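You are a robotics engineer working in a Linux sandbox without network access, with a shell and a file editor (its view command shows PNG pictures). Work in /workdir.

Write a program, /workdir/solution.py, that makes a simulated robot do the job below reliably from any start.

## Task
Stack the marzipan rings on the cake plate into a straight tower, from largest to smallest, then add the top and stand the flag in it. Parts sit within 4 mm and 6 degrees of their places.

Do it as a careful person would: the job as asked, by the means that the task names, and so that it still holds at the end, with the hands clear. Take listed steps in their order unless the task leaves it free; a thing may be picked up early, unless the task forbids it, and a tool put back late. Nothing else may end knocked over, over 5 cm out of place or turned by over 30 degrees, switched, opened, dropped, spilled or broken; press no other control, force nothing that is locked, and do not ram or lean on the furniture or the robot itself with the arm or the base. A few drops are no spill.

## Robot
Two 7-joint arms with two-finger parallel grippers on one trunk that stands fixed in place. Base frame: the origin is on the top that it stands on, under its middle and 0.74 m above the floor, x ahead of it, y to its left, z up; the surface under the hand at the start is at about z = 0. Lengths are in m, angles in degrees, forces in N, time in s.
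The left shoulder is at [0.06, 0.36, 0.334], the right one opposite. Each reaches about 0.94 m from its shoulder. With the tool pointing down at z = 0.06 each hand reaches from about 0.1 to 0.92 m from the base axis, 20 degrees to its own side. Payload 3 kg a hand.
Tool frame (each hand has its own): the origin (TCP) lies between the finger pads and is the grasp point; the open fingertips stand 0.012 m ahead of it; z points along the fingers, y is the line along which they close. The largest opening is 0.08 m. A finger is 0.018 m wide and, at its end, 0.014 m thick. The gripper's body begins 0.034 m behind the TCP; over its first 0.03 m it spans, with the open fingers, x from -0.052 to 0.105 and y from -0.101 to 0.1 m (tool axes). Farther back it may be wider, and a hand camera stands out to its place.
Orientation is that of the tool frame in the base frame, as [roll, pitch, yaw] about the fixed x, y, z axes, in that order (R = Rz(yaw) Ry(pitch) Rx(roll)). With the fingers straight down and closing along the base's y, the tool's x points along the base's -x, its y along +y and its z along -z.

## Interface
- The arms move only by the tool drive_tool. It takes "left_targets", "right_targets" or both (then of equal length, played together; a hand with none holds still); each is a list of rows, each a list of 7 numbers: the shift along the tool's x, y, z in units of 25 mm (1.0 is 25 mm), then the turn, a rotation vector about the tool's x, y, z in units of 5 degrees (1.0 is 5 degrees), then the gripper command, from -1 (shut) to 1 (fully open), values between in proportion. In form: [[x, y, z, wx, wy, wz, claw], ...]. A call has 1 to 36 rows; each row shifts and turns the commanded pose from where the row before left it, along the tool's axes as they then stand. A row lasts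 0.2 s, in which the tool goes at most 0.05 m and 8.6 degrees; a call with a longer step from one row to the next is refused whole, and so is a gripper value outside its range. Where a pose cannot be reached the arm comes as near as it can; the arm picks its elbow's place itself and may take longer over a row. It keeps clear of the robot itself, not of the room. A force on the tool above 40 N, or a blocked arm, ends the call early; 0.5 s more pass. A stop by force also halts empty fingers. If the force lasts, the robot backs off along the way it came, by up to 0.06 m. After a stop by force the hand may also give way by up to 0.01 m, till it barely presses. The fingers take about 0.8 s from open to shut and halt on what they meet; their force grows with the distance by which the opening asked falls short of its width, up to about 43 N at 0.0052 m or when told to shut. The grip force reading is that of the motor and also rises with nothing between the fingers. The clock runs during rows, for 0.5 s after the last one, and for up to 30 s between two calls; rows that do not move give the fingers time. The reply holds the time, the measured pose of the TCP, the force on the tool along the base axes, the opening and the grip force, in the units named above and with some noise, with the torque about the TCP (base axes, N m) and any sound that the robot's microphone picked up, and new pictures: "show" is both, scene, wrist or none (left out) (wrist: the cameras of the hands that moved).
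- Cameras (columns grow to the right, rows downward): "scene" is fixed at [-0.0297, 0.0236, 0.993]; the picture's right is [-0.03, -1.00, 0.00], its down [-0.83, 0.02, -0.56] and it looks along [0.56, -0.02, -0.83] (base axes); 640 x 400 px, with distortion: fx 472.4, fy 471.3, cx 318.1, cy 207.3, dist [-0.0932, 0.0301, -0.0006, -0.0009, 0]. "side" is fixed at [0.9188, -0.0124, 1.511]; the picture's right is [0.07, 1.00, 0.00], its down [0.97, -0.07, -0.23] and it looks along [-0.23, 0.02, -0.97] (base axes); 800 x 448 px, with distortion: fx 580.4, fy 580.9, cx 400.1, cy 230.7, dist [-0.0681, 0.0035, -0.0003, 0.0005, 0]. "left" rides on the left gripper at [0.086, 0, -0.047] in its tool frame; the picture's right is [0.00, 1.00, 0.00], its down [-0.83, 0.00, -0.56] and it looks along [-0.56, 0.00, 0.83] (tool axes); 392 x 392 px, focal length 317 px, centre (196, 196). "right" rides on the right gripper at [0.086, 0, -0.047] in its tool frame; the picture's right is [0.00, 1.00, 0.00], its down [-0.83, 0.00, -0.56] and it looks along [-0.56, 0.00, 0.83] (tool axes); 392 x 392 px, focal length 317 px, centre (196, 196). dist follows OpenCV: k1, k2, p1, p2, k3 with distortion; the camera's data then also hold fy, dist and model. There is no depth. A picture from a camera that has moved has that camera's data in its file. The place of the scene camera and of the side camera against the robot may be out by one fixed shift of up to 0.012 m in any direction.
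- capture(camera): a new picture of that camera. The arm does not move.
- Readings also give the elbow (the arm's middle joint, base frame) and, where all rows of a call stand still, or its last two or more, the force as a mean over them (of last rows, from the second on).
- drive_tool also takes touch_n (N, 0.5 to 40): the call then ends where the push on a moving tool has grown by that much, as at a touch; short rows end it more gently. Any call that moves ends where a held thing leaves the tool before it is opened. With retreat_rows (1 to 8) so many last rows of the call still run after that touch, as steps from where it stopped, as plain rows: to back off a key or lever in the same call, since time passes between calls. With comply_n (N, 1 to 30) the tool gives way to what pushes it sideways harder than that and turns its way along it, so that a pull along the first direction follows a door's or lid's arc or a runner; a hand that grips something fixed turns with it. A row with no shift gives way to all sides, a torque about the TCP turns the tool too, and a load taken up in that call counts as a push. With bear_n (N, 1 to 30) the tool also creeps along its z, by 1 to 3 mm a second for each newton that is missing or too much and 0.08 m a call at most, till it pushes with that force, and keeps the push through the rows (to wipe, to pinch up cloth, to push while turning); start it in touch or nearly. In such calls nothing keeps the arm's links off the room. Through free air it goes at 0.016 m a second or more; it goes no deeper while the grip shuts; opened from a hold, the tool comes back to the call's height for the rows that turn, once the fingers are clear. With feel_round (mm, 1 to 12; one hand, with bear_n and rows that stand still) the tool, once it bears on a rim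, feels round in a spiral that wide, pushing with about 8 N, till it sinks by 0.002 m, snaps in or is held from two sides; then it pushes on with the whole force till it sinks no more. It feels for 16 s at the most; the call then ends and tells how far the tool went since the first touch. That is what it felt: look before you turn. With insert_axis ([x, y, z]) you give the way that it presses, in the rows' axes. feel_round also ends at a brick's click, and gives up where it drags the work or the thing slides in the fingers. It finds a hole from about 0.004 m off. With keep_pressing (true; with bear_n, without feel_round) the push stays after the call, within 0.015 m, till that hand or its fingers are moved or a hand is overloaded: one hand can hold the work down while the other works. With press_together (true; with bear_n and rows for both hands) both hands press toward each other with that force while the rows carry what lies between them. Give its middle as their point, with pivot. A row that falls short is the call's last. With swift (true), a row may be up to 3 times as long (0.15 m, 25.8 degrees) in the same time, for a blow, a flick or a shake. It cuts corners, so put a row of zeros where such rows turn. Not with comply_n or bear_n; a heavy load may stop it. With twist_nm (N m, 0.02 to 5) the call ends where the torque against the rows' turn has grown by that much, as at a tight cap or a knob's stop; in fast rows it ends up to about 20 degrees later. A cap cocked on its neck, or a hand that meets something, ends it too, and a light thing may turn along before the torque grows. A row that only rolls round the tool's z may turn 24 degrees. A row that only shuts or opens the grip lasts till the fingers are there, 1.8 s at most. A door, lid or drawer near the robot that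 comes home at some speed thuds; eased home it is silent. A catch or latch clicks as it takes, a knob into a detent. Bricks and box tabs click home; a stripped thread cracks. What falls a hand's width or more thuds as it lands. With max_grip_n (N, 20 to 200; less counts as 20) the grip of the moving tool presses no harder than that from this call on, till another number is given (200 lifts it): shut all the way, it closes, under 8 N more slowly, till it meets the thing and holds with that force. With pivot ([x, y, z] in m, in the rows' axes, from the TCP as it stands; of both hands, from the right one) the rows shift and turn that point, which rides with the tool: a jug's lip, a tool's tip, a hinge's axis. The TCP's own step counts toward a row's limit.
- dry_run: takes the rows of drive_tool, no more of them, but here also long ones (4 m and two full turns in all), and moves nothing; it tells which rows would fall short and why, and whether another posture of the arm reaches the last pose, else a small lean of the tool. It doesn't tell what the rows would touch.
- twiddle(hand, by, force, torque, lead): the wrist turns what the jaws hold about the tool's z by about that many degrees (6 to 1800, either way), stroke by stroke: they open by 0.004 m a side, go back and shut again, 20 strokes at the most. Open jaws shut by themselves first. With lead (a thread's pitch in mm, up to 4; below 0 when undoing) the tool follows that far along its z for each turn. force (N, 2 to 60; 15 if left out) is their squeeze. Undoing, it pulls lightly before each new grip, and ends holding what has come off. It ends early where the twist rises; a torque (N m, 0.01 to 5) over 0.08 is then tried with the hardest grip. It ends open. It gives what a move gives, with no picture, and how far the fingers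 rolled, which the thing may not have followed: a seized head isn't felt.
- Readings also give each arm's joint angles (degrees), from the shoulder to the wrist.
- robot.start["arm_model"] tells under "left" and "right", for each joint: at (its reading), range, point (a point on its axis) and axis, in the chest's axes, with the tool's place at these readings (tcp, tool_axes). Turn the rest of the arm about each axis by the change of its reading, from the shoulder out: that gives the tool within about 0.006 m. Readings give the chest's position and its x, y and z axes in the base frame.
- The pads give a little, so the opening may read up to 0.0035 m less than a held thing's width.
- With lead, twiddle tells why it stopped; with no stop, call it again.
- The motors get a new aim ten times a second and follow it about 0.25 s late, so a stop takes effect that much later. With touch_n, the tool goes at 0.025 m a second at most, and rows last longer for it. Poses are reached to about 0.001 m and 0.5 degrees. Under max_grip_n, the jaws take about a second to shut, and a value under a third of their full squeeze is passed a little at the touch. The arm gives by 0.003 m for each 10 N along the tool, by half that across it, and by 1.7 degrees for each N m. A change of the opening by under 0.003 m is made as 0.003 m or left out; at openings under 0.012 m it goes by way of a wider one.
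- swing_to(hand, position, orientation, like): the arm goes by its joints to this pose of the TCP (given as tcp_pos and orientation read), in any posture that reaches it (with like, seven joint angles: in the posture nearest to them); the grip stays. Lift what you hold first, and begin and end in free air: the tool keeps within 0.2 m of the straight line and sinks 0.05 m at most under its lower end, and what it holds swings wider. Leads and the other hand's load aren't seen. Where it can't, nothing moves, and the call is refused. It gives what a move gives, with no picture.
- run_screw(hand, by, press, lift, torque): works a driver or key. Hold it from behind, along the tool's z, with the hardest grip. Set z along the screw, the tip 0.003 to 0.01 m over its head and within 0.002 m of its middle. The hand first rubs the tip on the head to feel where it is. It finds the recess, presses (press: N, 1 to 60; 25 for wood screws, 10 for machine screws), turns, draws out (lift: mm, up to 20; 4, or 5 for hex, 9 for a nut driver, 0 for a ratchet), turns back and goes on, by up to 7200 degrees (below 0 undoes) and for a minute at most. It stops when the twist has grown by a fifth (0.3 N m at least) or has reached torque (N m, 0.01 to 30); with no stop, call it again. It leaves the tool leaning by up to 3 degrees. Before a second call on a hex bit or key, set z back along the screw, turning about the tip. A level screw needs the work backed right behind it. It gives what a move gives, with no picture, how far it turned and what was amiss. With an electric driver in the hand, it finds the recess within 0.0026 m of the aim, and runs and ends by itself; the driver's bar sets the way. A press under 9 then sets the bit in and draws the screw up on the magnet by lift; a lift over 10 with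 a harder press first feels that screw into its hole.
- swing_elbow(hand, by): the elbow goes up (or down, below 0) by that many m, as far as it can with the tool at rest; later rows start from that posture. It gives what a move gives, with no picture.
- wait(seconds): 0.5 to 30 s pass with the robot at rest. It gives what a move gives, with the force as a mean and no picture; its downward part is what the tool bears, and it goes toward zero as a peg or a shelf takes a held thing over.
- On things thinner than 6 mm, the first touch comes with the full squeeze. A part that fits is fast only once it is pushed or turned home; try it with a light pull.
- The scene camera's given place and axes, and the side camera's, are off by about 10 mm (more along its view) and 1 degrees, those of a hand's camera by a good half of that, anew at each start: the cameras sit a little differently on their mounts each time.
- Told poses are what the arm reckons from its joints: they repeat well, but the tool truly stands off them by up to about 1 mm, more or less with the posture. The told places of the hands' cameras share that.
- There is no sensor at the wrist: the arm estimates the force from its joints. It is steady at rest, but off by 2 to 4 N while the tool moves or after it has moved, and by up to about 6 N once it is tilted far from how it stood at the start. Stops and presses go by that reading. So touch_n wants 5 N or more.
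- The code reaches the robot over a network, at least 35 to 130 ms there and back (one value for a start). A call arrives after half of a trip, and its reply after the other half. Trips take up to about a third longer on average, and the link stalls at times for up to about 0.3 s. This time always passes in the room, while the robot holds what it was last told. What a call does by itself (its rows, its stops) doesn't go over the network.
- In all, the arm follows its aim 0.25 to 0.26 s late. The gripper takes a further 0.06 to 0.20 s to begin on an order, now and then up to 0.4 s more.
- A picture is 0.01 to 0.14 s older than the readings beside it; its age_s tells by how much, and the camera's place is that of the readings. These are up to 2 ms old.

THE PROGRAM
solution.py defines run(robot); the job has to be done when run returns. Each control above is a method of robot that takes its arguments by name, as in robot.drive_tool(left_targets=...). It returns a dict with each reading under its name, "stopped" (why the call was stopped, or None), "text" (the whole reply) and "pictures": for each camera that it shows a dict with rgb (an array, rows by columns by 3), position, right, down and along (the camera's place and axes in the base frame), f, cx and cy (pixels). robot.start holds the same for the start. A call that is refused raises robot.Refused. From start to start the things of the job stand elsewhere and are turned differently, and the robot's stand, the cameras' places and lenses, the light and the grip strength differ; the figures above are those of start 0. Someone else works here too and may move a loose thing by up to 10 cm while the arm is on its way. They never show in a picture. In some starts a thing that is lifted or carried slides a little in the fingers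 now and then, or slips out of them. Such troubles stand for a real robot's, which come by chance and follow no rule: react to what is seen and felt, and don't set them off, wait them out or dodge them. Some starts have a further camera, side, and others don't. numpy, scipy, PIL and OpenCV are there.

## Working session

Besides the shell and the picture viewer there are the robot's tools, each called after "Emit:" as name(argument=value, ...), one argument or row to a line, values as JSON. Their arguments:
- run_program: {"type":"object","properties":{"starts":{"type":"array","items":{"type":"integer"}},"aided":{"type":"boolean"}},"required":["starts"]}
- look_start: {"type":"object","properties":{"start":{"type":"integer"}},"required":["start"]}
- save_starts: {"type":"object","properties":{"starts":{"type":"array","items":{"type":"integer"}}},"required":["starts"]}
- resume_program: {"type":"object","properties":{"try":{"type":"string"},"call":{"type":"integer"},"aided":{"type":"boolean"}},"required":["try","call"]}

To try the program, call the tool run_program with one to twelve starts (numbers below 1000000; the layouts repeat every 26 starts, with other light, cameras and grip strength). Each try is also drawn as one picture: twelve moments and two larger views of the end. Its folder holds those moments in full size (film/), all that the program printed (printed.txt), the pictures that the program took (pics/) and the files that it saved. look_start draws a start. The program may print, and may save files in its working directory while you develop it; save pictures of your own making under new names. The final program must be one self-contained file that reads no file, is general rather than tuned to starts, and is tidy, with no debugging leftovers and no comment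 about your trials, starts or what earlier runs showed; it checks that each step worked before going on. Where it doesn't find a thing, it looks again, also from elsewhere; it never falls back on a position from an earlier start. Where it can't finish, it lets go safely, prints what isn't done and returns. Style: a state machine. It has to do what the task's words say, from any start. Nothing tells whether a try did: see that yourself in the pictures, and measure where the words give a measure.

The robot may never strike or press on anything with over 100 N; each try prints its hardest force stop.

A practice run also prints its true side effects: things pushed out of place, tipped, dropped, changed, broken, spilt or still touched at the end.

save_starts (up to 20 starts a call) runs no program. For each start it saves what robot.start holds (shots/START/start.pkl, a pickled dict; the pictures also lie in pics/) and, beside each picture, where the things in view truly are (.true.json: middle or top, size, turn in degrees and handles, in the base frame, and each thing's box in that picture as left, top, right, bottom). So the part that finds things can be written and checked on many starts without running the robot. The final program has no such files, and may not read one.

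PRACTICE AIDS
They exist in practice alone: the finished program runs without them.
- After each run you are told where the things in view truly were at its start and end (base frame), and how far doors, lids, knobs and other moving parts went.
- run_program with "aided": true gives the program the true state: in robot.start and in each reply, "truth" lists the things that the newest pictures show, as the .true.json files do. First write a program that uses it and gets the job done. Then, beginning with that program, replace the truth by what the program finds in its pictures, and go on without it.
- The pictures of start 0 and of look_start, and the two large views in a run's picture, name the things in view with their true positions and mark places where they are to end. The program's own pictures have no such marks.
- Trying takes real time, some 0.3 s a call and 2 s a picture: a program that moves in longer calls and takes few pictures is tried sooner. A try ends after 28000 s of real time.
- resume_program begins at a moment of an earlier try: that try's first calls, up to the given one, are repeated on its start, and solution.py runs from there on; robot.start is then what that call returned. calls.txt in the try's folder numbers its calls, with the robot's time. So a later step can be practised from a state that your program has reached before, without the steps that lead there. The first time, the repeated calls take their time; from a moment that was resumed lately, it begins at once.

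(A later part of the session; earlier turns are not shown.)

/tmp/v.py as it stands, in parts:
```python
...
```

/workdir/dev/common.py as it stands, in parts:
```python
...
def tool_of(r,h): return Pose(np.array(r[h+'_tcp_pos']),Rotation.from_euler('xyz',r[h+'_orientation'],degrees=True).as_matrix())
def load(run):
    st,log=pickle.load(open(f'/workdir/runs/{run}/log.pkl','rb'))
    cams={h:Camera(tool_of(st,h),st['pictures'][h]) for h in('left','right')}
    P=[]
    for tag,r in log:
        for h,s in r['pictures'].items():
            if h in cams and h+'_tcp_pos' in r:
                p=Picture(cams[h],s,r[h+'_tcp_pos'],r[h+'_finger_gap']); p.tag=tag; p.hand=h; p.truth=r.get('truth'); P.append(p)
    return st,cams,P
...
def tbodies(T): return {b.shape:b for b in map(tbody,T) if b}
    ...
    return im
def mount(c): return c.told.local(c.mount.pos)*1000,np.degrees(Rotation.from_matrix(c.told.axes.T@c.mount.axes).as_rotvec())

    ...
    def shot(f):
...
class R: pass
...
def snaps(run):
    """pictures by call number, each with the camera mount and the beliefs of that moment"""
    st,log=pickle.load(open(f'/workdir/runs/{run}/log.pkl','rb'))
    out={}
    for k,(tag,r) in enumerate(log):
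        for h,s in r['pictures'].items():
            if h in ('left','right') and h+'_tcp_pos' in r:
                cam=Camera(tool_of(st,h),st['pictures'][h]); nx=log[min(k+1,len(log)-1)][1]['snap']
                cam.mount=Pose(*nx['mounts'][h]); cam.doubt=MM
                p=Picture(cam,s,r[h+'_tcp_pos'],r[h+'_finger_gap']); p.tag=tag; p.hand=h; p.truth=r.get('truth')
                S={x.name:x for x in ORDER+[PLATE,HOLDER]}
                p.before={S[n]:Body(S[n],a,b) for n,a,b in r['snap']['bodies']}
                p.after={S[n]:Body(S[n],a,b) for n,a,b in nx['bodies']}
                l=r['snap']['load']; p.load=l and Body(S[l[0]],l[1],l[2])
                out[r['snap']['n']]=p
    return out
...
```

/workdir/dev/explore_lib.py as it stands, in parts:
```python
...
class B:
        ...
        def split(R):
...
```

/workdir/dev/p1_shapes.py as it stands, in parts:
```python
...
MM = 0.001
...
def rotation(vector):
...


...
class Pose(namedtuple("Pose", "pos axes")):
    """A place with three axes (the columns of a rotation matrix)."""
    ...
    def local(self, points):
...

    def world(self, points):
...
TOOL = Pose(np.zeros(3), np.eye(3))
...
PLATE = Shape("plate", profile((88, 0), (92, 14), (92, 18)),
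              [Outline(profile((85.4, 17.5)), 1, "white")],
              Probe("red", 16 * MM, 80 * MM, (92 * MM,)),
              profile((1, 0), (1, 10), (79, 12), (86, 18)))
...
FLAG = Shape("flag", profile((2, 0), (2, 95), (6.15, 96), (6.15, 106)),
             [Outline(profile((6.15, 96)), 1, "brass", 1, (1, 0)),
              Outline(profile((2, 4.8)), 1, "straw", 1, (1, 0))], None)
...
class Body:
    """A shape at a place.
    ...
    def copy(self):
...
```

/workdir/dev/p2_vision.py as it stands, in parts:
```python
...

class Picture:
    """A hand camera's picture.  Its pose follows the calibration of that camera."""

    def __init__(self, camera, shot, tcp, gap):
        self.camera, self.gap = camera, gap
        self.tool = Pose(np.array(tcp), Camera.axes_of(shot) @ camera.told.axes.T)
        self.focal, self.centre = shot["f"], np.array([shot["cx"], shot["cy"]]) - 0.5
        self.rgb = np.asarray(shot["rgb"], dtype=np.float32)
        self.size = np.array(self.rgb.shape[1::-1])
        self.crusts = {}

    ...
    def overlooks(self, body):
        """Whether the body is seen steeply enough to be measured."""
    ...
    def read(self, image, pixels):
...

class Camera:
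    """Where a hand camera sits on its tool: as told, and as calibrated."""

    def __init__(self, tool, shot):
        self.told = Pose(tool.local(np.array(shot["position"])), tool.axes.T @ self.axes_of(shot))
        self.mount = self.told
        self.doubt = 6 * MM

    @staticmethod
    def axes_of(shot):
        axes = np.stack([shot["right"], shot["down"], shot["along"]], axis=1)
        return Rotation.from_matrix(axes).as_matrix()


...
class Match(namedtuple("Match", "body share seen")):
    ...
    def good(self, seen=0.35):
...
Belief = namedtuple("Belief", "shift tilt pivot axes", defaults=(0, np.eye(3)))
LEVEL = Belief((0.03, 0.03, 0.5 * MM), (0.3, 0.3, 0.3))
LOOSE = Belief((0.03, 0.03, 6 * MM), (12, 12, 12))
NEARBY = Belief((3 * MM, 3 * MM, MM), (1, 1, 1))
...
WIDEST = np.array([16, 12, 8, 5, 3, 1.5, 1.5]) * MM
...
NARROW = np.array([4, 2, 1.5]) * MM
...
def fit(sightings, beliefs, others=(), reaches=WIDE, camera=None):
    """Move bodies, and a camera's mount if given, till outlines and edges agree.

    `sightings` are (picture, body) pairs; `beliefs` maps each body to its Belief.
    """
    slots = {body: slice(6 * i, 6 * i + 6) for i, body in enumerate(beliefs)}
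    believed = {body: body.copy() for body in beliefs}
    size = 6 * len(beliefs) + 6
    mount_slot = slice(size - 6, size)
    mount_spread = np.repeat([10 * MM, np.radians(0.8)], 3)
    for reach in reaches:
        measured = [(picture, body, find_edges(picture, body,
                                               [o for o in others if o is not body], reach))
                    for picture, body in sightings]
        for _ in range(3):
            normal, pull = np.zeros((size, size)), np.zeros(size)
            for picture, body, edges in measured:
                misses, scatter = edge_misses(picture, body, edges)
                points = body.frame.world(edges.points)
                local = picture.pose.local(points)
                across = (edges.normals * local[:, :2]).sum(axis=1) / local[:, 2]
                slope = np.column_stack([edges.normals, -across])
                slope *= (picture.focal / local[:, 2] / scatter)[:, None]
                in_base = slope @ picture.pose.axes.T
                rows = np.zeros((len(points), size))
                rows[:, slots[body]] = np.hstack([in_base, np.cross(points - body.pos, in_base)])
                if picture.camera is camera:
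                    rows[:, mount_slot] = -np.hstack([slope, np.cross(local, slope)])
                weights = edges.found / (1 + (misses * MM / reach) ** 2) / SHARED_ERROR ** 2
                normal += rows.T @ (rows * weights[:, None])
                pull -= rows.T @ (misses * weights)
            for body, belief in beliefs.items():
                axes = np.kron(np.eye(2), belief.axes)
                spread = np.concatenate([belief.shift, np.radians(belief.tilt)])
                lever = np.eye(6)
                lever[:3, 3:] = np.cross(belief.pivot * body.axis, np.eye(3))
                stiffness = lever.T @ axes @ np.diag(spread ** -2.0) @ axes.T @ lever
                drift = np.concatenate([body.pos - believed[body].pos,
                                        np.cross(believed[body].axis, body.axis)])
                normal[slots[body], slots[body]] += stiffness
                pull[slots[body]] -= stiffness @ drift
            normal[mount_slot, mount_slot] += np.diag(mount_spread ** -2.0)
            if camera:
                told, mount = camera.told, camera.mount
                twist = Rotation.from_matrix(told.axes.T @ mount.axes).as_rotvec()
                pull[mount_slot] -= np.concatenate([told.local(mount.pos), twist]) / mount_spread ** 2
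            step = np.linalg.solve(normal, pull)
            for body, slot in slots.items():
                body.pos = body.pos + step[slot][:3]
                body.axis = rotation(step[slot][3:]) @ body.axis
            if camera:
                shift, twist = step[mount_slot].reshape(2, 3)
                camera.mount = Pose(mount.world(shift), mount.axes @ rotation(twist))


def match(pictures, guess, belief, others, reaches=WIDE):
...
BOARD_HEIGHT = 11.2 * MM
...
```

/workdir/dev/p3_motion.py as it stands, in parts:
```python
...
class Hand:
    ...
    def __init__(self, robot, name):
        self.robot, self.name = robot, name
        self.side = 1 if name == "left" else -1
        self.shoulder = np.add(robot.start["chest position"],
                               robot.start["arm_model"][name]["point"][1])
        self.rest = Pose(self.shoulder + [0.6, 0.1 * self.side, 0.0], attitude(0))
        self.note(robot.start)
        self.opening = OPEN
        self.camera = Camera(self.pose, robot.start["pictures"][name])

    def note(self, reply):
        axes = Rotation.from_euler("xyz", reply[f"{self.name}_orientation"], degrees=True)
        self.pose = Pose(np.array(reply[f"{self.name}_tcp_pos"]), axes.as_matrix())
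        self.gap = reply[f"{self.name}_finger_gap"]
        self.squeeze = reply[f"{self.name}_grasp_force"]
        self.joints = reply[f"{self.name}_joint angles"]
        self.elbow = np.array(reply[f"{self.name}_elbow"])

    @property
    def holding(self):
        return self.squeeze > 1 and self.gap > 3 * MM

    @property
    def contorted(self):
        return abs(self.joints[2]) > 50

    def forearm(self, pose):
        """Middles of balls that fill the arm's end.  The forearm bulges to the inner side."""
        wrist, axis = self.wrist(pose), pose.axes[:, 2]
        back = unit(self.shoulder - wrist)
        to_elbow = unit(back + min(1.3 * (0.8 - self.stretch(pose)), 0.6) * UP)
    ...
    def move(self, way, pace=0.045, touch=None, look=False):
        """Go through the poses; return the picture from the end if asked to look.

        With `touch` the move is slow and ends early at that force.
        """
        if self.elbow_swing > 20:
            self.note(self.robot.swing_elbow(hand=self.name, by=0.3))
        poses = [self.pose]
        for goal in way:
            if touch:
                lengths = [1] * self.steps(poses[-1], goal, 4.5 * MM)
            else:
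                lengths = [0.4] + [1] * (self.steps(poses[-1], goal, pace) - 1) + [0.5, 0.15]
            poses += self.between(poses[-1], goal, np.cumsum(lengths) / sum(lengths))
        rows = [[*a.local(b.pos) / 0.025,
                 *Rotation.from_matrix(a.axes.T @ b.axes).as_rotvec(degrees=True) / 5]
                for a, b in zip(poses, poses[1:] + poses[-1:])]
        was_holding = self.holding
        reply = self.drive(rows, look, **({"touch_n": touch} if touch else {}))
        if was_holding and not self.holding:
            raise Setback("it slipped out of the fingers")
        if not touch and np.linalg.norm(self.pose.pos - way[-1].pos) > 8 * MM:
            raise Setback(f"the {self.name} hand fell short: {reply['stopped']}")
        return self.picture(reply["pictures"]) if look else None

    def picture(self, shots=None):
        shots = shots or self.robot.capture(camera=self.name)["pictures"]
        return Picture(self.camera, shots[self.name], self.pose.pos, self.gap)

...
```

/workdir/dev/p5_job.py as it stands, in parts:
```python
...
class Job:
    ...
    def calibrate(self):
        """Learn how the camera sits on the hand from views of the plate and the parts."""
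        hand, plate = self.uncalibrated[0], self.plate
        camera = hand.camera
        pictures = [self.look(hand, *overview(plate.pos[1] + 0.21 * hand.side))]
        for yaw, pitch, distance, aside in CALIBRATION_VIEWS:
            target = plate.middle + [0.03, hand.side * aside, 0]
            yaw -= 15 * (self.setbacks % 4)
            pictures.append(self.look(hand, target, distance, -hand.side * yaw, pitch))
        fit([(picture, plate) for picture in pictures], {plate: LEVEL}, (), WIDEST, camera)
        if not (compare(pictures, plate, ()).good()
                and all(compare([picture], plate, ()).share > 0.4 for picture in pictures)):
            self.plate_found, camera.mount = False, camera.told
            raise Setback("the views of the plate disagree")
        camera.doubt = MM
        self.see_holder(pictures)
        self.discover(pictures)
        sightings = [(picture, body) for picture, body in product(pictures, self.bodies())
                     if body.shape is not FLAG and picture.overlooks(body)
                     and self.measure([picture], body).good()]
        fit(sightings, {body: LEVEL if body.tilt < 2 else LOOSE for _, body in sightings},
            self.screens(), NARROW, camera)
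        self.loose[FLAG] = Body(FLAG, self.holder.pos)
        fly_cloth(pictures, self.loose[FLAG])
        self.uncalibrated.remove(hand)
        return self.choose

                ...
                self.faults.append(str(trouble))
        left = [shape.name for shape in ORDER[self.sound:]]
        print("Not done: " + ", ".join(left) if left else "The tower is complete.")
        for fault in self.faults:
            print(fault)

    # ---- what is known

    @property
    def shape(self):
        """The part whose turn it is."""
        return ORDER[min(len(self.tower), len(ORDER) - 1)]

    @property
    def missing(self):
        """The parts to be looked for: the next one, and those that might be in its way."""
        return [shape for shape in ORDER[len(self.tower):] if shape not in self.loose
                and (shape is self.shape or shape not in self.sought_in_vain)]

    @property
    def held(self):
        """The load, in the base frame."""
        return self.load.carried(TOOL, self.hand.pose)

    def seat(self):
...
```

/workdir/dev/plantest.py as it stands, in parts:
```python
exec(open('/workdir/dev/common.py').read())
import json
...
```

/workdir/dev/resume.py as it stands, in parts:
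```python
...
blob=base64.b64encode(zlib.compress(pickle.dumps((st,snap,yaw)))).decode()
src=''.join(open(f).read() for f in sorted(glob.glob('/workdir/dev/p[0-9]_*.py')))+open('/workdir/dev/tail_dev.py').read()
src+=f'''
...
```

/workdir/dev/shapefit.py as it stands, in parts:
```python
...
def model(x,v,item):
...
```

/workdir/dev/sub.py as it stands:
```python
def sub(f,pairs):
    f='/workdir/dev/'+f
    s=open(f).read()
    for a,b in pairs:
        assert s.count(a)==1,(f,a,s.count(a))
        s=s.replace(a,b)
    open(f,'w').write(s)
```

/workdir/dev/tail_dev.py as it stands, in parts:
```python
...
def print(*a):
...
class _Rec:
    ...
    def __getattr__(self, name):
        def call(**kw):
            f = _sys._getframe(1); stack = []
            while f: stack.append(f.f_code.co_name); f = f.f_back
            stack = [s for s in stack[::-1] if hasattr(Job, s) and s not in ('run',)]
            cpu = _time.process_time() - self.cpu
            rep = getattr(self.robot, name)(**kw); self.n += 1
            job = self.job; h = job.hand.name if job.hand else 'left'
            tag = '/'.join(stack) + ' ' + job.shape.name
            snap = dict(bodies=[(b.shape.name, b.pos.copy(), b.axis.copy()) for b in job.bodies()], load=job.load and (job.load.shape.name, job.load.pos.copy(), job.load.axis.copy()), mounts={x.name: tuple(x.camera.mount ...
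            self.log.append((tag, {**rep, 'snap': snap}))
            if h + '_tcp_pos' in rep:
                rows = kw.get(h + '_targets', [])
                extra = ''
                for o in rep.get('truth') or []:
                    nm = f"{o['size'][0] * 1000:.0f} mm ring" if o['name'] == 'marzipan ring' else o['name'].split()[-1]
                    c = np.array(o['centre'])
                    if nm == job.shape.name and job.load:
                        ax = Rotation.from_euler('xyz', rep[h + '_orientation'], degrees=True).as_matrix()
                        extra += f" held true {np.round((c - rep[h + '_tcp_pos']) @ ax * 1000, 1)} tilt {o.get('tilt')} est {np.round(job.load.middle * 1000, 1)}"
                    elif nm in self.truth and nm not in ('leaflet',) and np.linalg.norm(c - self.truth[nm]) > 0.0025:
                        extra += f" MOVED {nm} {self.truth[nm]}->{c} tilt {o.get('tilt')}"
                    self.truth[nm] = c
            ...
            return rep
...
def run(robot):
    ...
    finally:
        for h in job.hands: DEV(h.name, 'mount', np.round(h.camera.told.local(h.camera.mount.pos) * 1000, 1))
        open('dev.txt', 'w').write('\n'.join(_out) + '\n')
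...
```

```bash
cd /workdir/dev && python3 -c "
import pickle
st,log=pickle.load(open('/workdir/runs/026_start75/log.pkl','rb'))
print(st['arm_model']['left']); print(st.keys()); print(log[3][1].keys())" && cat > _e.py <<'E'
from sub import sub
sub('p2_vision.py',[
('''    def __init__(self, camera, shot, tcp, gap):
        self.camera, self.gap = camera, gap
        self.tool = Pose(np.array(tcp), Camera.axes_of(shot) @ camera.told.axes.T)
''','''    def __init__(self, camera, shot, posture, gap):
        self.camera, self.gap = camera, gap
        axes = Camera.axes_of(shot) @ camera.told.axes.T
        self.posture = Posture(Pose(posture.told.pos, axes), posture.screws)
'''),
('''    @property
    def pose(self):
        mount = self.camera.mount
        return Pose(self.tool.world(mount.pos), self.tool.axes @ mount.axes)
''','''    @property
    def tool(self):
        return self.camera.tool(self.posture)

    @property
    def pose(self):
        tool, mount = self.tool, self.camera.mount
        return Pose(tool.world(mount.pos), tool.axes @ mount.axes)
'''),
('''class Picture:
''','''# The tool's pose as told, and how it shifts and turns with each of the first six joints.
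Posture = namedtuple("Posture", "told screws")


class Picture:
'''),
('''    """Where a hand camera sits on its tool: as told, and as calibrated."""

    def __init__(self, tool, shot):
        self.told = Pose(tool.local(np.array(shot["position"])), tool.axes.T @ self.axes_of(shot))
        self.mount = self.told
        self.doubt = 6 * MM
''','''    """A hand camera's mount as told, and twelve errors: the mount's pose and the joints' zeros."""

    def __init__(self, tool, shot):
        self.told = Pose(tool.local(np.array(shot["position"])), tool.axes.T @ self.axes_of(shot))
        self.errors = np.zeros(12)
        self.doubt = 6 * MM

    @property
    def mount(self):
        return Pose(self.told.world(self.errors[:3]), self.told.axes @ rotation(self.errors[3:6]))

    def tool(self, posture):
        shift, spin = (self.errors[6:] @ posture.screws).reshape(2, 3)
        return Pose(posture.told.pos + shift, rotation(spin) @ posture.told.axes)

    @staticmethod
    def stiffness(postures):
        """How firmly the errors are held to zero.  Those of the joints nearly cancel at the tool."""
        spread = np.repeat([10 * MM, np.radians(0.8), np.radians(JOINT_SPREAD)], [3, 3, 6])
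        stiffness = np.diag(spread ** -2.0)
        shifts = [posture.screws[:, :3] / (TOOL_SPREAD * MM) for posture in postures]
        stiffness[6:, 6:] += np.mean([shift @ shift.T for shift in shifts], axis=0)
        return stiffness
'''),
('''class Camera:
''','''JOINT_SPREAD = 0.25
TOOL_SPREAD = 0.6


class Camera:
'''),
('''    """Move bodies, and a camera's mount if given, till outlines and edges agree.
''','''    """Move bodies, and calibrate a camera if given, till outlines and edges agree.
'''),
('''    size = 6 * len(beliefs) + 6
    mount_slot = slice(size - 6, size)
    mount_spread = np.repeat([10 * MM, np.radians(0.8)], 3)
''','''    size = 6 * len(beliefs) + (12 if camera else 0)
'''),
('''                if picture.camera is camera:
                    rows[:, mount_slot] = -np.hstack([slope, np.cross(local, slope)])
''','''                if camera:
                    told, screws = picture.posture
                    by_tool = np.hstack([in_base, np.cross(points - told.pos, in_base)])
                    rows[:, -12:] = -np.hstack([slope, np.cross(local, slope), by_tool @ screws.T])
'''),
('''            normal[mount_slot, mount_slot] += np.diag(mount_spread ** -2.0)
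            if camera:
                told, mount = camera.told, camera.mount
                twist = Rotation.from_matrix(told.axes.T @ mount.axes).as_rotvec()
                pull[mount_slot] -= np.concatenate([told.local(mount.pos), twist]) / mount_spread ** 2
''','''            if camera:
                stiffness = camera.stiffness([picture.posture for picture, _ in sightings])
                normal[-12:, -12:] += stiffness
                pull[-12:] -= stiffness @ camera.errors
'''),
('''                shift, twist = step[mount_slot].reshape(2, 3)
                camera.mount = Pose(mount.world(shift), mount.axes @ rotation(twist))
''','''                camera.errors = camera.errors + step[-12:]
'''),
])
sub('p3_motion.py',[
('''        self.shoulder = np.add(robot.start["chest position"],
                               robot.start["arm_model"][name]["point"][1])
''','''        self.model = robot.start["arm_model"][name]
        self.pivots = np.add(robot.start["chest position"], self.model["point"])
        self.shoulder = self.pivots[1]
'''),
('''        self.camera = Camera(self.pose, robot.start["pictures"][name])
''','''        self.camera = Camera(self.posture.told, robot.start["pictures"][name])
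'''),
('''        self.pose = Pose(np.array(reply[f"{self.name}_tcp_pos"]), axes.as_matrix())
''','''        told = Pose(np.array(reply[f"{self.name}_tcp_pos"]), axes.as_matrix())
'''),
('''        self.elbow = np.array(reply[f"{self.name}_elbow"])
''','''        self.elbow = np.array(reply[f"{self.name}_elbow"])
        link, screws = TOOL, []
        turns = np.radians(np.subtract(self.joints, self.model["at"]))
        for pivot, axis, angle in zip(self.pivots[:6], self.model["axis"], turns):
            pivot, axis = link.world(pivot), link.axes @ axis
            screws.append([*np.cross(axis, told.pos - pivot), *axis])
            spin = rotation(angle * axis)
            link = Pose(pivot + spin @ (link.pos - pivot), spin @ link.axes)
        self.posture = Posture(told, np.array(screws))

    @property
    def pose(self):
        return self.camera.tool(self.posture)
'''),
('''        rows = [[*a.local(b.pos) / 0.025,
''','''        skew = self.posture.told.axes @ self.pose.axes.T
        poses = [Pose(pose.pos, skew @ pose.axes) for pose in poses]
        rows = [[*a.local(b.pos) / 0.025,
'''),
("shots[self.name], self.pose.pos, self.gap)","shots[self.name], self.posture, self.gap)"),
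])
sub('p5_job.py',[
("self.plate_found, camera.mount = False, camera.told","self.plate_found, camera.errors = False, np.zeros(12)"),
])
sub('tail_dev.py',[
("mounts={x.name: tuple(x.camera.mount) for x in job.hands}","errors={x.name: x.camera.errors.copy() for x in job.hands}"),
("np.round(h.camera.told.local(h.camera.mount.pos) * 1000, 1))","np.round(h.camera.errors[:3] * 1000, 1), np.round(np.degrees(h.camera.errors[3:]), 2))"),
])
sub('common.py',[
("def load(run):","""def posture_of(st,r,h):
    ro=R(); ro.start=st; H=Hand(ro,h); H.note(r); return H.posture
def errors_of(snap,h,cam):
    if 'errors' in snap: return snap['errors'][h].copy()
    m=Pose(*snap['mounts'][h]); return np.r_[cam.told.local(m.pos),Rotation.from_matrix(cam.told.axes.T@m.axes).as_rotvec(),np.zeros(6)]
def load(run):"""),
("p=Picture(cams[h],s,r[h+'_tcp_pos'],","p=Picture(cams[h],s,posture_of(st,r,h),"),
("cam.mount=Pose(*nx['mounts'][h]);","cam.errors=errors_of(nx,h,cam);"),
("p=Picture(cam,s,r[h+'_tcp_pos'],","p=Picture(cam,s,posture_of(st,r,h),"),
("def mount(c): return c.told.local(c.mount.pos)*1000,np.degrees(Rotation.from_matrix(c.told.axes.T@c.mount.axes).as_rotvec())","def mount(c): return np.r_[c.errors[:3]*1000,np.degrees(c.errors[3:])]"),
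])
E
python3 _e.py && cat > /tmp/cal5.py <<'E'
import sys; sys.path.insert(0,'/workdir/dev')
exec(open('/workdir/dev/common.py').read())
def evaluate(run,settings):
    global JOINT_SPREAD,TOOL_SPREAD
    st,log=pickle.load(open(f'/workdir/runs/{run}/log.pkl','rb')); S=snaps(run); out=[]
    T0=tbodies(st['truth'])
    for t,r in log[:12]:
        for k,v in tbodies(r.get('truth') or []).items(): T0.setdefault(k,v)
    for h in('left','right'):
        ns=[n for n,p in S.items() if p.hand==h and p.tag.startswith('calibrate')]
        if len(ns)<4: continue
        if len(ns)==4: ns=[max(n for n,p in S.items() if p.hand==h and n<ns[0])]+ns
        C=[S[n] for n in ns[:5]]; cam=C[-1].camera; B0=C[-1].after
        later=[p for n,p in S.items() if p.hand==h and p.tag.split('/')[0] in('verify',) and PLATE in p.after]
        ins=[p for n,p in S.items() if p.hand==h and p.tag.startswith('inspect/travel')]
        row=[]
        for JOINT_SPREAD,TOOL_SPREAD in settings:
            cam.errors=np.zeros(12)
            for p in C+later+ins: p.camera=cam
            B={s:b.copy() for s,b in B0.items()}; plate=B[PLATE]=Body(PLATE,np.r_[B0[PLATE].pos[:2],BOARD_HEIGHT])
            fit([(p,plate) for p in C],{plate:LEVEL},(),WIDEST,cam)
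            scr=[b for b in B.values() if b is not plate]; sight=[]
            for s,b in B.items():
                if s is FLAG: continue
                o=[x for x in scr if x is not b]
                if s is not PLATE: b.pos=match([p for p in C if p.overlooks(b)] or C[:1],b,LEVEL if b.tilt<2 else LOOSE,o).body.pos
                sight+=[(p,b) for p in C if p.overlooks(b) and match([p],b,NEARBY,o,NARROW).good()]
            fit(sight,{b:LEVEL if b.tilt<2 else LOOSE for _,b in sight},scr,NARROW,cam)
            E=[]
            for p in later:
                m=match([p],Body(PLATE,np.r_[T0[PLATE].pos[:2],BOARD_HEIGHT]),Belief((3*MM,3*MM,.1*MM),LEVEL.tilt),[b for b in p.after.values() if b.shape is not PLATE])
                if m.good(.2): E.append((m.body.pos-T0[PLATE].pos-(p.tool.pos-p.posture.told.pos))[:2]*1000)
            E=np.array(E or [[0,0]])
            row.append((np.linalg.norm(E.mean(0)),np.sqrt(E.var(0).sum()),np.abs(mount(cam)[6:]).max()))
        print(run,h[0],' | '.join(f'{a:.2f} {b:.2f} {c:.2f}' for a,b,c in row),flush=True); out.append(row)
    return out
settings=[(1e-4,.6),(.15,.6),(.25,.6),(.25,.3)]
A=np.array([r for run in sys.argv[1:] for r in evaluate(run,settings)])
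print('rms',np.sqrt((A**2).mean(0)))
E
cd ..; (python3 /tmp/cal5.py $(ls runs | grep -E '^026' | grep -v 64) > /tmp/o1 2>&1 & python3 /tmp/cal5.py $(ls runs | grep -E '^02[23]') > /tmp/o2 2>&1; wait); cat /tmp/o1 /tmp/o2
```

```text
{'at': [10.1, -3.31, 4.91, 134.49, -0.14, 48.75, 14.68], 'range': [[-164.0, 164.0], [-99.0, 99.0], [-164.0, 164.0], [6.0, 174.0], [-164.0, 164.0], [-33.0, 179.0], [-209.0, 119.0]], 'point': [[0.06, 0.36, 0.0], [0.06, 0.36, 0.0], [0.042, 0.3632, 0.3155], [0.1216, 0.3419, 0.3203], [0.4534, 0.2539, 0.1294], [0.4534, 0.2539, 0.1294], [0.5387, 0.2317, 0.0225]], 'axis': [[0.0, 0.0, -1.0], [0.1753, 0.9845, 0.0], [0.0568, -0.0101, -0.9983], [0.2588, 0.9659, 0.0049], [-0.7277, 0.1916, 0.6586], [0.2603, 0.9655, 0.0068], [-0.0027, -0.0063, 1.0]], 'slides': [False, False, False, False, False, False, False], 'tcp': [0.539, 0.2323, -0.0775], 'tool_axes': [[-1.0, 0.0072, -0.0026], [0.0072, 1.0, 0.0063], [0.0027, 0.0063, -1.0]]}
dict_keys(['stopped', 'text', 'time_s', 'left_tcp_pos', 'left_orientation', 'left_contact_force', 'left_torque', 'left_finger_gap', 'left_grasp_force', 'left_joint angles', 'left_elbow', 'right_tcp_pos', 'right_orientation', 'right_contact_force', 'right_torque', 'right_finger_gap', 'right_grasp_force', 'right_joint angles', 'right_elbow', 'chest position', 'chest axes', 'truth', 'pictures', 'arm_model'])
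dict_keys(['stopped', 'text', 'time_s', 'left_tcp_pos', 'left_orientation', 'left_contact_force', 'left_torque', 'left_finger_gap', 'left_grasp_force', 'left_joint angles', 'left_elbow', 'right_tcp_pos', 'right_orientation', 'right_contact_force', 'right_torque', 'right_finger_gap', 'right_grasp_force', 'right_joint angles', 'right_elbow', "left joints allow a turn about the tool's z of", 'chest position', 'chest axes', 'truth', 'pictures', 'snap'])
026_start66 l 0.84 0.20 0.00 | 0.89 0.25 0.10 | 0.92 0.25 0.10 | 0.99 0.27 0.10
026_start66 r 0.40 0.49 0.00 | 0.60 0.37 0.14 | 0.71 0.37 0.18 | 0.86 0.43 0.17
026_start67 l 1.54 0.37 0.00 | 1.22 0.36 0.05 | 1.19 0.35 0.07 | 1.30 0.34 0.06
026_start67 r 0.61 0.19 0.00 | 0.89 0.21 0.06 | 0.88 0.21 0.07 | 0.82 0.19 0.07
026_start68 l 0.16 0.30 0.00 | 0.38 0.28 0.05 | 0.39 0.29 0.06 | 0.45 0.25 0.06
026_start68 r 0.72 0.19 0.00 | 0.72 0.17 0.05 | 0.75 0.18 0.07 | 0.84 0.19 0.08
026_start69 l 0.43 0.26 0.00 | 0.22 0.20 0.08 | 0.17 0.20 0.09 | 0.13 0.21 0.09
026_start69 r 1.31 0.25 0.00 | 1.58 0.25 0.15 | 1.66 0.25 0.18 | 1.71 0.27 0.17
026_start70 l 0.68 0.13 0.00 | 0.83 0.17 0.12 | 0.93 0.17 0.16 | 1.04 0.18 0.15
026_start70 r 0.18 0.31 0.00 | 0.20 0.22 0.06 | 0.20 0.21 0.07 | 0.23 0.22 0.07
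026_start71 l 1.13 0.53 0.00 | 1.41 0.47 0.09 | 1.45 0.48 0.12 | 1.52 0.51 0.14
026_start71 r 0.52 0.32 0.00 | 0.35 0.30 0.08 | 0.36 0.32 0.11 | 0.41 0.34 0.12
026_start72 l 1.71 0.35 0.00 | 1.54 0.35 0.04 | 1.53 0.35 0.04 | 1.63 0.36 0.04
026_start72 r 1.14 0.09 0.00 | 1.03 0.10 0.05 | 1.02 0.10 0.07 | 1.03 0.09 0.09
026_start73 l 0.62 0.00 0.00 | 0.53 0.00 0.21 | 0.45 0.00 0.30 | 0.42 0.00 0.32
026_start73 r 0.48 0.08 0.00 | 0.37 0.08 0.05 | 0.36 0.08 0.06 | 0.40 0.07 0.05
026_start74 l 0.40 0.12 0.00 | 0.19 0.17 0.10 | 0.26 0.18 0.14 | 0.36 0.18 0.16
026_start74 r 0.69 0.21 0.00 | 0.78 0.22 0.08 | 0.82 0.23 0.11 | 0.81 0.23 0.12
026_start75 l 3.29 1.11 0.00 | 1.44 0.55 0.41 | 1.31 0.52 0.43 | 1.36 0.52 0.42
026_start75 r 1.00 0.26 0.00 | 0.82 0.24 0.08 | 0.84 0.24 0.09 | 0.99 0.26 0.08
026_start76 l 0.07 0.26 0.00 | 0.16 0.26 0.10 | 0.09 0.25 0.15 | 0.12 0.26 0.16
026_start76 r 0.48 0.11 0.00 | 0.25 0.10 0.07 | 0.29 0.10 0.09 | 0.37 0.11 0.11
rms [[1.08 0.36 0.  ]
 [0.87 0.27 0.13]
 [0.88 0.27 0.15]
 [0.94 0.28 0.16]]
022_start49 l 0.35 0.22 0.00 | 0.57 0.17 0.10 | 0.57 0.16 0.13 | 0.59 0.16 0.14
022_start49 r 0.64 0.10 0.00 | 0.31 0.21 0.16 | 0.34 0.24 0.22 | 0.38 0.24 0.22
022_start50 l 0.18 0.36 0.00 | 0.20 0.35 0.09 | 0.10 0.36 0.14 | 0.08 0.37 0.14
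022_start50 r 1.58 0.16 0.00 | 1.15 0.18 0.10 | 1.12 0.20 0.15 | 1.11 0.20 0.18
022_start51 l 2.22 0.29 0.00 | 1.60 0.22 0.17 | 1.59 0.22 0.18 | 1.66 0.23 0.17
022_start51 r 1.39 0.63 0.00 | 1.02 0.35 0.09 | 1.03 0.34 0.10 | 1.22 0.40 0.09
022_start52 l 0.47 0.23 0.00 | 0.72 0.23 0.09 | 0.75 0.24 0.11 | 0.73 0.25 0.06
022_start52 r 0.64 0.44 0.00 | 0.62 0.38 0.04 | 0.63 0.37 0.05 | 0.72 0.37 0.05
022_start53 l 0.77 0.28 0.00 | 0.91 0.27 0.07 | 0.98 0.28 0.09 | 1.09 0.31 0.09
022_start53 r 0.41 0.19 0.00 | 0.33 0.17 0.10 | 0.40 0.18 0.14 | 0.47 0.19 0.15
022_start54 l 0.53 0.24 0.00 | 0.40 0.22 0.05 | 0.39 0.22 0.08 | 0.49 0.23 0.06
022_start54 r 0.22 0.24 0.00 | 0.11 0.20 0.06 | 0.13 0.20 0.08 | 0.24 0.21 0.08
023_start52 l 0.39 0.20 0.00 | 0.64 0.18 0.08 | 0.66 0.18 0.08 | 0.72 0.22 0.08
023_start52 r 0.51 0.35 0.00 | 0.57 0.30 0.06 | 0.62 0.30 0.08 | 0.70 0.32 0.08
023_start55 l 1.20 0.32 0.00 | 1.07 0.23 0.10 | 1.07 0.22 0.12 | 1.14 0.20 0.11
023_start55 r 0.07 0.21 0.00 | 0.50 0.18 0.10 | 0.53 0.18 0.11 | 0.58 0.18 0.12
023_start56 l 0.83 0.55 0.00 | 0.83 0.42 0.06 | 0.78 0.39 0.10 | 0.63 0.40 0.10
023_start56 r 2.31 0.37 0.00 | 1.67 0.29 0.12 | 1.59 0.28 0.16 | 1.62 0.30 0.18
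023_start57 l 0.56 0.22 0.00 | 0.51 0.24 0.05 | 0.54 0.23 0.07 | 0.60 0.22 0.08
023_start57 r 0.61 0.26 0.00 | 0.68 0.26 0.10 | 0.73 0.28 0.13 | 0.74 0.30 0.13
023_start58 l 1.22 0.21 0.00 | 1.36 0.20 0.11 | 1.40 0.21 0.13 | 1.42 0.22 0.12
023_start58 r 1.90 0.40 0.00 | 1.46 0.24 0.12 | 1.44 0.25 0.15 | 1.59 0.29 0.16
023_start59 l 0.35 0.36 0.00 | 0.25 0.40 0.14 | 0.26 0.41 0.20 | 0.28 0.38 0.22
023_start59 r 0.82 0.19 0.00 | 0.82 0.20 0.07 | 0.83 0.21 0.10 | 0.88 0.22 0.11
rms [[1.04 0.32 0.  ]
 [0.88 0.26 0.1 ]
 [0.88 0.26 0.13]
 [0.93 0.28 0.13]]
```

```bash
cd /workdir && sed -i 's/^JOINT_SPREAD = 0.25/JOINT_SPREAD = 0.2/' dev/p2_vision.py && python3 /tmp/v.py t73 026_start73:61,62,66 026_start74:116,120,131; grep -h "left the tool" runs/0{1,2}*/dev.txt | grep -o "^.\{60\}\|stopped in row [0-9]*\| p=\[[^]]*\]" | paste - - - | head -30
```

```text
   [117] t=299.7 cpu=0.1 grasp 85 mm ring r 5 p=[0.4858, -0.	stopped in row 5	   [103] t=260.9 cpu=0.1 grasp 95 mm ring l 5 p=[0.672, 0.39
stopped in row 5	   [85] t=234.2 cpu=0.1 grasp 115 mm ring l 5 p=[0.6094, 0.4	stopped in row 4
   [177] t=463.6 cpu=0.1 grasp 85 mm ring r 5 p=[0.7657, -0.	stopped in row 5	   [39] t=116.1 cpu=0.1 carry/travel 135 mm ring l 12 p=[0.5
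stopped in row 5	   [51] t=146.2 cpu=0.1 carry/travel 135 mm ring l 12 p=[0.5	stopped in row 4
   [59] t=162.0 cpu=0.2 carry/travel 115 mm ring l 27 p=[0.5	stopped in row 21	   [114] t=269.9 cpu=0.4 carry/travel 75 mm ring l 17 p=[0.4
stopped in row 13	   [19] t=69.7 cpu=0.1 grasp 145 mm ring r 5 p=[0.4333, -0.3	stopped in row 5
```

View /workdir/v/t73.png

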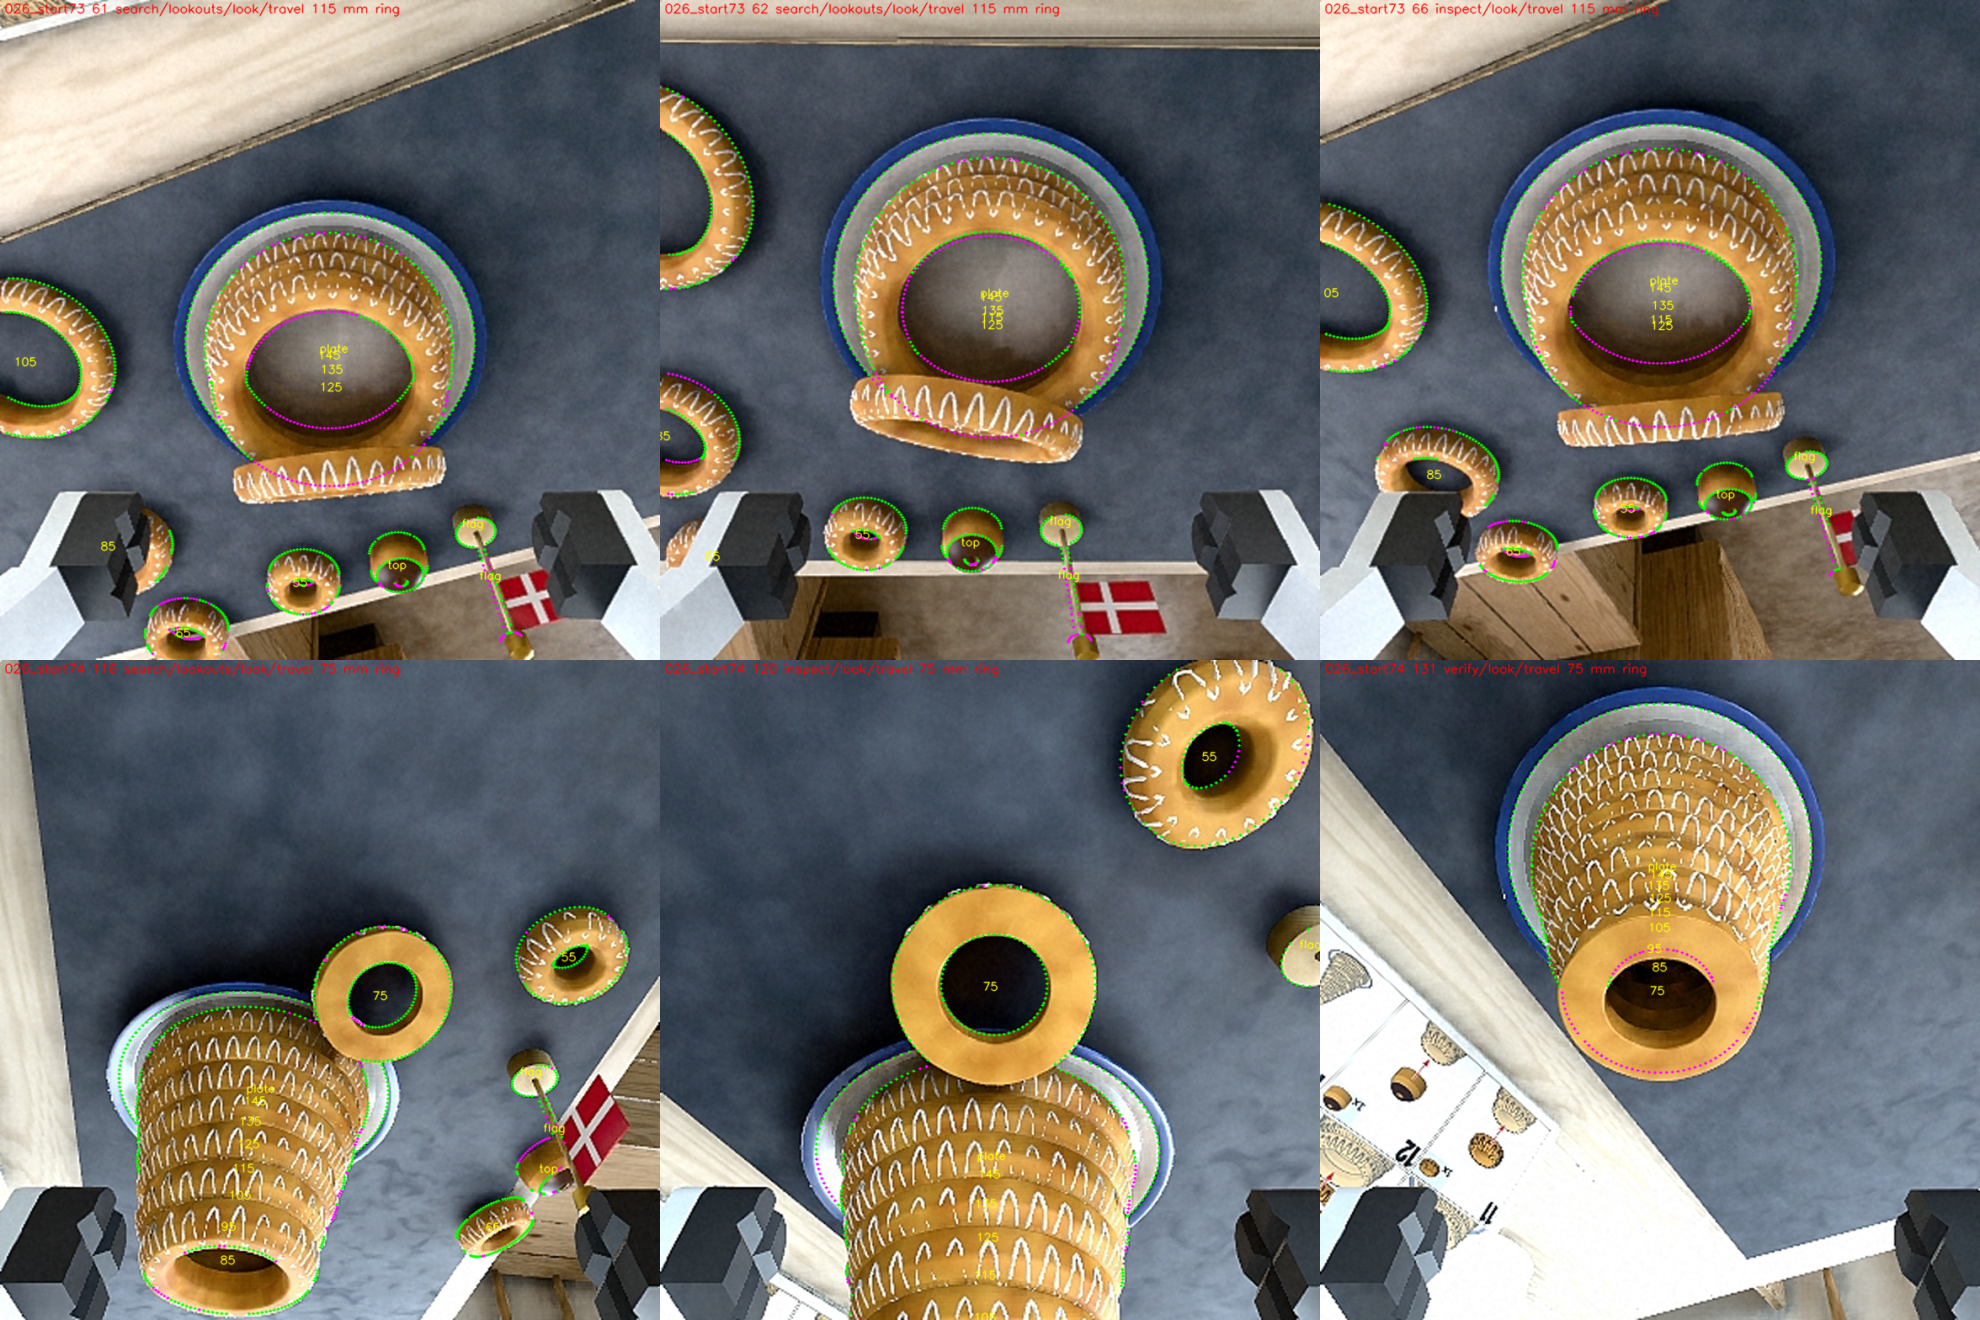

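```bash
cd /workdir/dev && cat resume.py; echo ----; cat extra_drop.py; echo ----; cat extra_towerdrop.py; echo; sed -n 55,64p ../runs/026_start73/calls.txt | cut -c1-200; python3 -c "
import pickle
st,log=pickle.load(open('/workdir/runs/026_start73/log.pkl','rb'))
for o in log[65][1]['truth']: print(o)"
```

```text
"""resume.py RUN N [extra.py]: build a solution.py that goes on from call N of RUN"""
import sys,pickle,base64,glob,zlib
import numpy as np
run,n=sys.argv[1],int(sys.argv[2])
st,log=pickle.load(open(f'/workdir/runs/{run}/log.pkl','rb'))
snap=log[n][1]['snap']
st={k:v for k,v in st.items() if k not in('text',)}
st['pictures']={h:{k:v for k,v in s.items() if k!='rgb'} for h,s in st['pictures'].items()}
yaw=[o for o in st['truth'] if 'board' in o['name']][0]['yaw']-90
blob=base64.b64encode(zlib.compress(pickle.dumps((st,snap,yaw)))).decode()
src=''.join(open(f).read() for f in sorted(glob.glob('/workdir/dev/p[0-9]_*.py')))+open('/workdir/dev/tail_dev.py').read()
src+=f'''
def _restore(rec):
    import base64, zlib
    st, snap, yaw = _pickle.loads(zlib.decompress(base64.b64decode("{blob}")))
    now, rec.start = rec.start, st
    job = Job(rec)
    S = {{x.name: x for x in ORDER + [PLATE, HOLDER]}}
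    B = {{S[n]: Body(S[n], a, b) for n, a, b in snap['bodies']}}
    job.plate, job.holder = B.pop(PLATE), B.pop(HOLDER)
    job.board = Pose(job.holder.pos, turn('z', yaw))
    if FLAG in B: B[FLAG].side = job.board.axes[:, 1]
    job.tower = [B.pop(s) for s in ORDER if s in B and apart(B[s].pos, job.plate.pos) < .01]
    job.loose, job.uncalibrated, job.plate_found = B, [], True
    for h in job.hands:
        h.note(now); h.camera.mount = Pose(*snap['mounts'][h.name]); h.camera.doubt = MM
    job.hand = max(job.hands, key=lambda h: np.linalg.norm(h.pose.pos - h.rest.pos))
    return job
_make = _restore
'''
if len(sys.argv)>3: src+=open(sys.argv[3]).read()
open('/workdir/solution.py','w').write(src); print(log[n-1][0],'->',log[n][0])
----

_travel = Job.travel
_rng = None
_dropped = set()
def _dropping(self, goal, look=False):
    global _rng
    if _rng is None:
        _rng = np.random.default_rng(int(abs(self.robot.start['left_tcp_pos'][0] + self.robot.start['right_tcp_pos'][1]) * 1e4))
    hand = self.hand
    if self.load and self.shape is not FLAG and self.shape not in _dropped and _rng.random() < 0.35:
        _dropped.add(self.shape)
        way = self.room().route(hand, goal, max(hand.gap, hand.opening), self.load)
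        legs = list(zip([hand.pose] + way, way))
        lengths = np.array([np.linalg.norm(b.pos - a.pos) for a, b in legs])
        k = _rng.choice(len(legs), p=lengths / lengths.sum())
        stop = next(hand.between(*legs[k], [_rng.random()]))
        hand.move(way[:k] + [stop], 0.035)
        _print('TEST DROP', self.shape.name, np.round(self.held.pos, 3), 'from seat', round(apart(self.held.pos, self.seat()), 3))
        hand.set_fingers(hand.gap + 0.008)
        raise Setback("it slipped out of the fingers")
    return _travel(self, goal, look)
Job.travel = _dropping
----

_put = Job.put
_rng = None
_dropped = set()
def _dropping(self, seat):
    global _rng
    if _rng is None:
        _rng = np.random.default_rng(int(abs(self.robot.start['left_tcp_pos'][0] + self.robot.start['right_tcp_pos'][1]) * 1e4))
    hand = self.hand
    if self.shape is not FLAG and self.shape not in _dropped and _rng.random() < 0.3 and apart(seat, self.seat()) < 1e-3:
        _dropped.add(self.shape)
        off = spokes(36)[_rng.integers(36)] * _rng.uniform(0, 0.03)
        hand.move([hand.pose.shifted(off - UP * _rng.uniform(0, 0.03))], 0.035)
        _print('TEST DROP', self.shape.name, np.round((self.held.pos - seat) * 1000))
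        hand.set_fingers(hand.gap + 0.008)
        raise Setback("it slipped out of the fingers")
    return _put(self, seat)
Job.put = _dropping

55 153.1 s drive_tool
56 155.3 s drive_tool
57 155.4 s capture
58 157.1 s drive_tool
59 162.0 s drive_tool
60 163.6 s drive_tool
61 168.3 s drive_tool
62 171.1 s drive_tool
63 175.6 s drive_tool
64 178.2 s drive_tool
{'name': 'blue-rimmed cake plate', 'centre': [0.48, 0.004, 0.02], 'size': [0.184, 0.184, 0.018], 'yaw': 89.0, 'tilt': 0, 'foot_top_z': [0.011, 0.029]}
{'name': 'marzipan ring', 'centre': [0.479, 0.004, 0.031], 'size': [0.145, 0.145, 0.017], 'yaw': -155.0, 'tilt': 0, 'foot_top_z': [0.022, 0.039]}
{'name': 'marzipan ring', 'centre': [0.479, 0.004, 0.048], 'size': [0.135, 0.135, 0.017], 'yaw': 104.0, 'tilt': 0, 'foot_top_z': [0.039, 0.056]}
{'name': 'marzipan ring', 'centre': [0.479, 0.003, 0.065], 'size': [0.125, 0.125, 0.017], 'yaw': 75.0, 'tilt': 0, 'foot_top_z': [0.056, 0.073]}
{'name': 'marzipan ring', 'centre': [0.53, -0.009, 0.074], 'size': [0.115, 0.115, 0.017], 'yaw': 72.0, 'tilt': 47, 'foot_top_z': [0.022, 0.126]}
{'name': 'marzipan ring', 'centre': [0.423, -0.176, 0.02], 'size': [0.105, 0.105, 0.017], 'yaw': 89.0, 'tilt': 0, 'foot_top_z': [0.011, 0.028]}
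{'name': 'marzipan ring', 'centre': [0.54, 0.401, 0.02], 'size': [0.095, 0.095, 0.017], 'yaw': -90.0, 'tilt': 0, 'foot_top_z': [0.011, 0.028]}
{'name': 'marzipan ring', 'centre': [0.578, -0.202, 0.02], 'size': [0.085, 0.085, 0.017], 'yaw': 89.0, 'tilt': 0, 'foot_top_z': [0.011, 0.028]}
{'name': 'marzipan ring', 'centre': [0.609, 0.277, 0.02], 'size': [0.075, 0.075, 0.017], 'yaw': 168.0, 'tilt': 0, 'foot_top_z': [0.011, 0.028]}
{'name': 'marzipan ring', 'centre': [0.682, -0.193, 0.02], 'size': [0.065, 0.065, 0.017], 'yaw': 158.0, 'tilt': 0, 'foot_top_z': [0.011, 0.028]}
{'name': 'marzipan ring', 'centre': [0.66, -0.084, 0.02], 'size': [0.055, 0.055, 0.017], 'yaw': 176.0, 'tilt': 0, 'foot_top_z': [0.011, 0.028]}
{'name': 'marzipan top', 'centre': [0.664, -0.009, 0.024], 'size': [0.042, 0.042, 0.026], 'yaw': 150.0, 'tilt': 0, 'foot_top_z': [0.011, 0.037]}
{'name': 'cake flag', 'centre': [0.65, 0.073, 0.064], 'size': [0.053, 0.013, 0.106], 'yaw': 89.0, 'tilt': 1, 'foot_top_z': [0.01, 0.117]}
{'name': 'cake board', 'centre': [0.525, 0.003, 0.013], 'size': [0.86, 0.34, 0.025], 'yaw': 89.0, 'tilt': 0, 'foot_top_z': [0.0, 0.025]}
{'name': 'ring cake leaflet', 'centre': [0.184, 0.025, 0.133], 'size': [0.42, 0.193, 0.265], 'yaw': 83.0, 'tilt': 0, 'foot_top_z': [0.0, 0.265]}
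```

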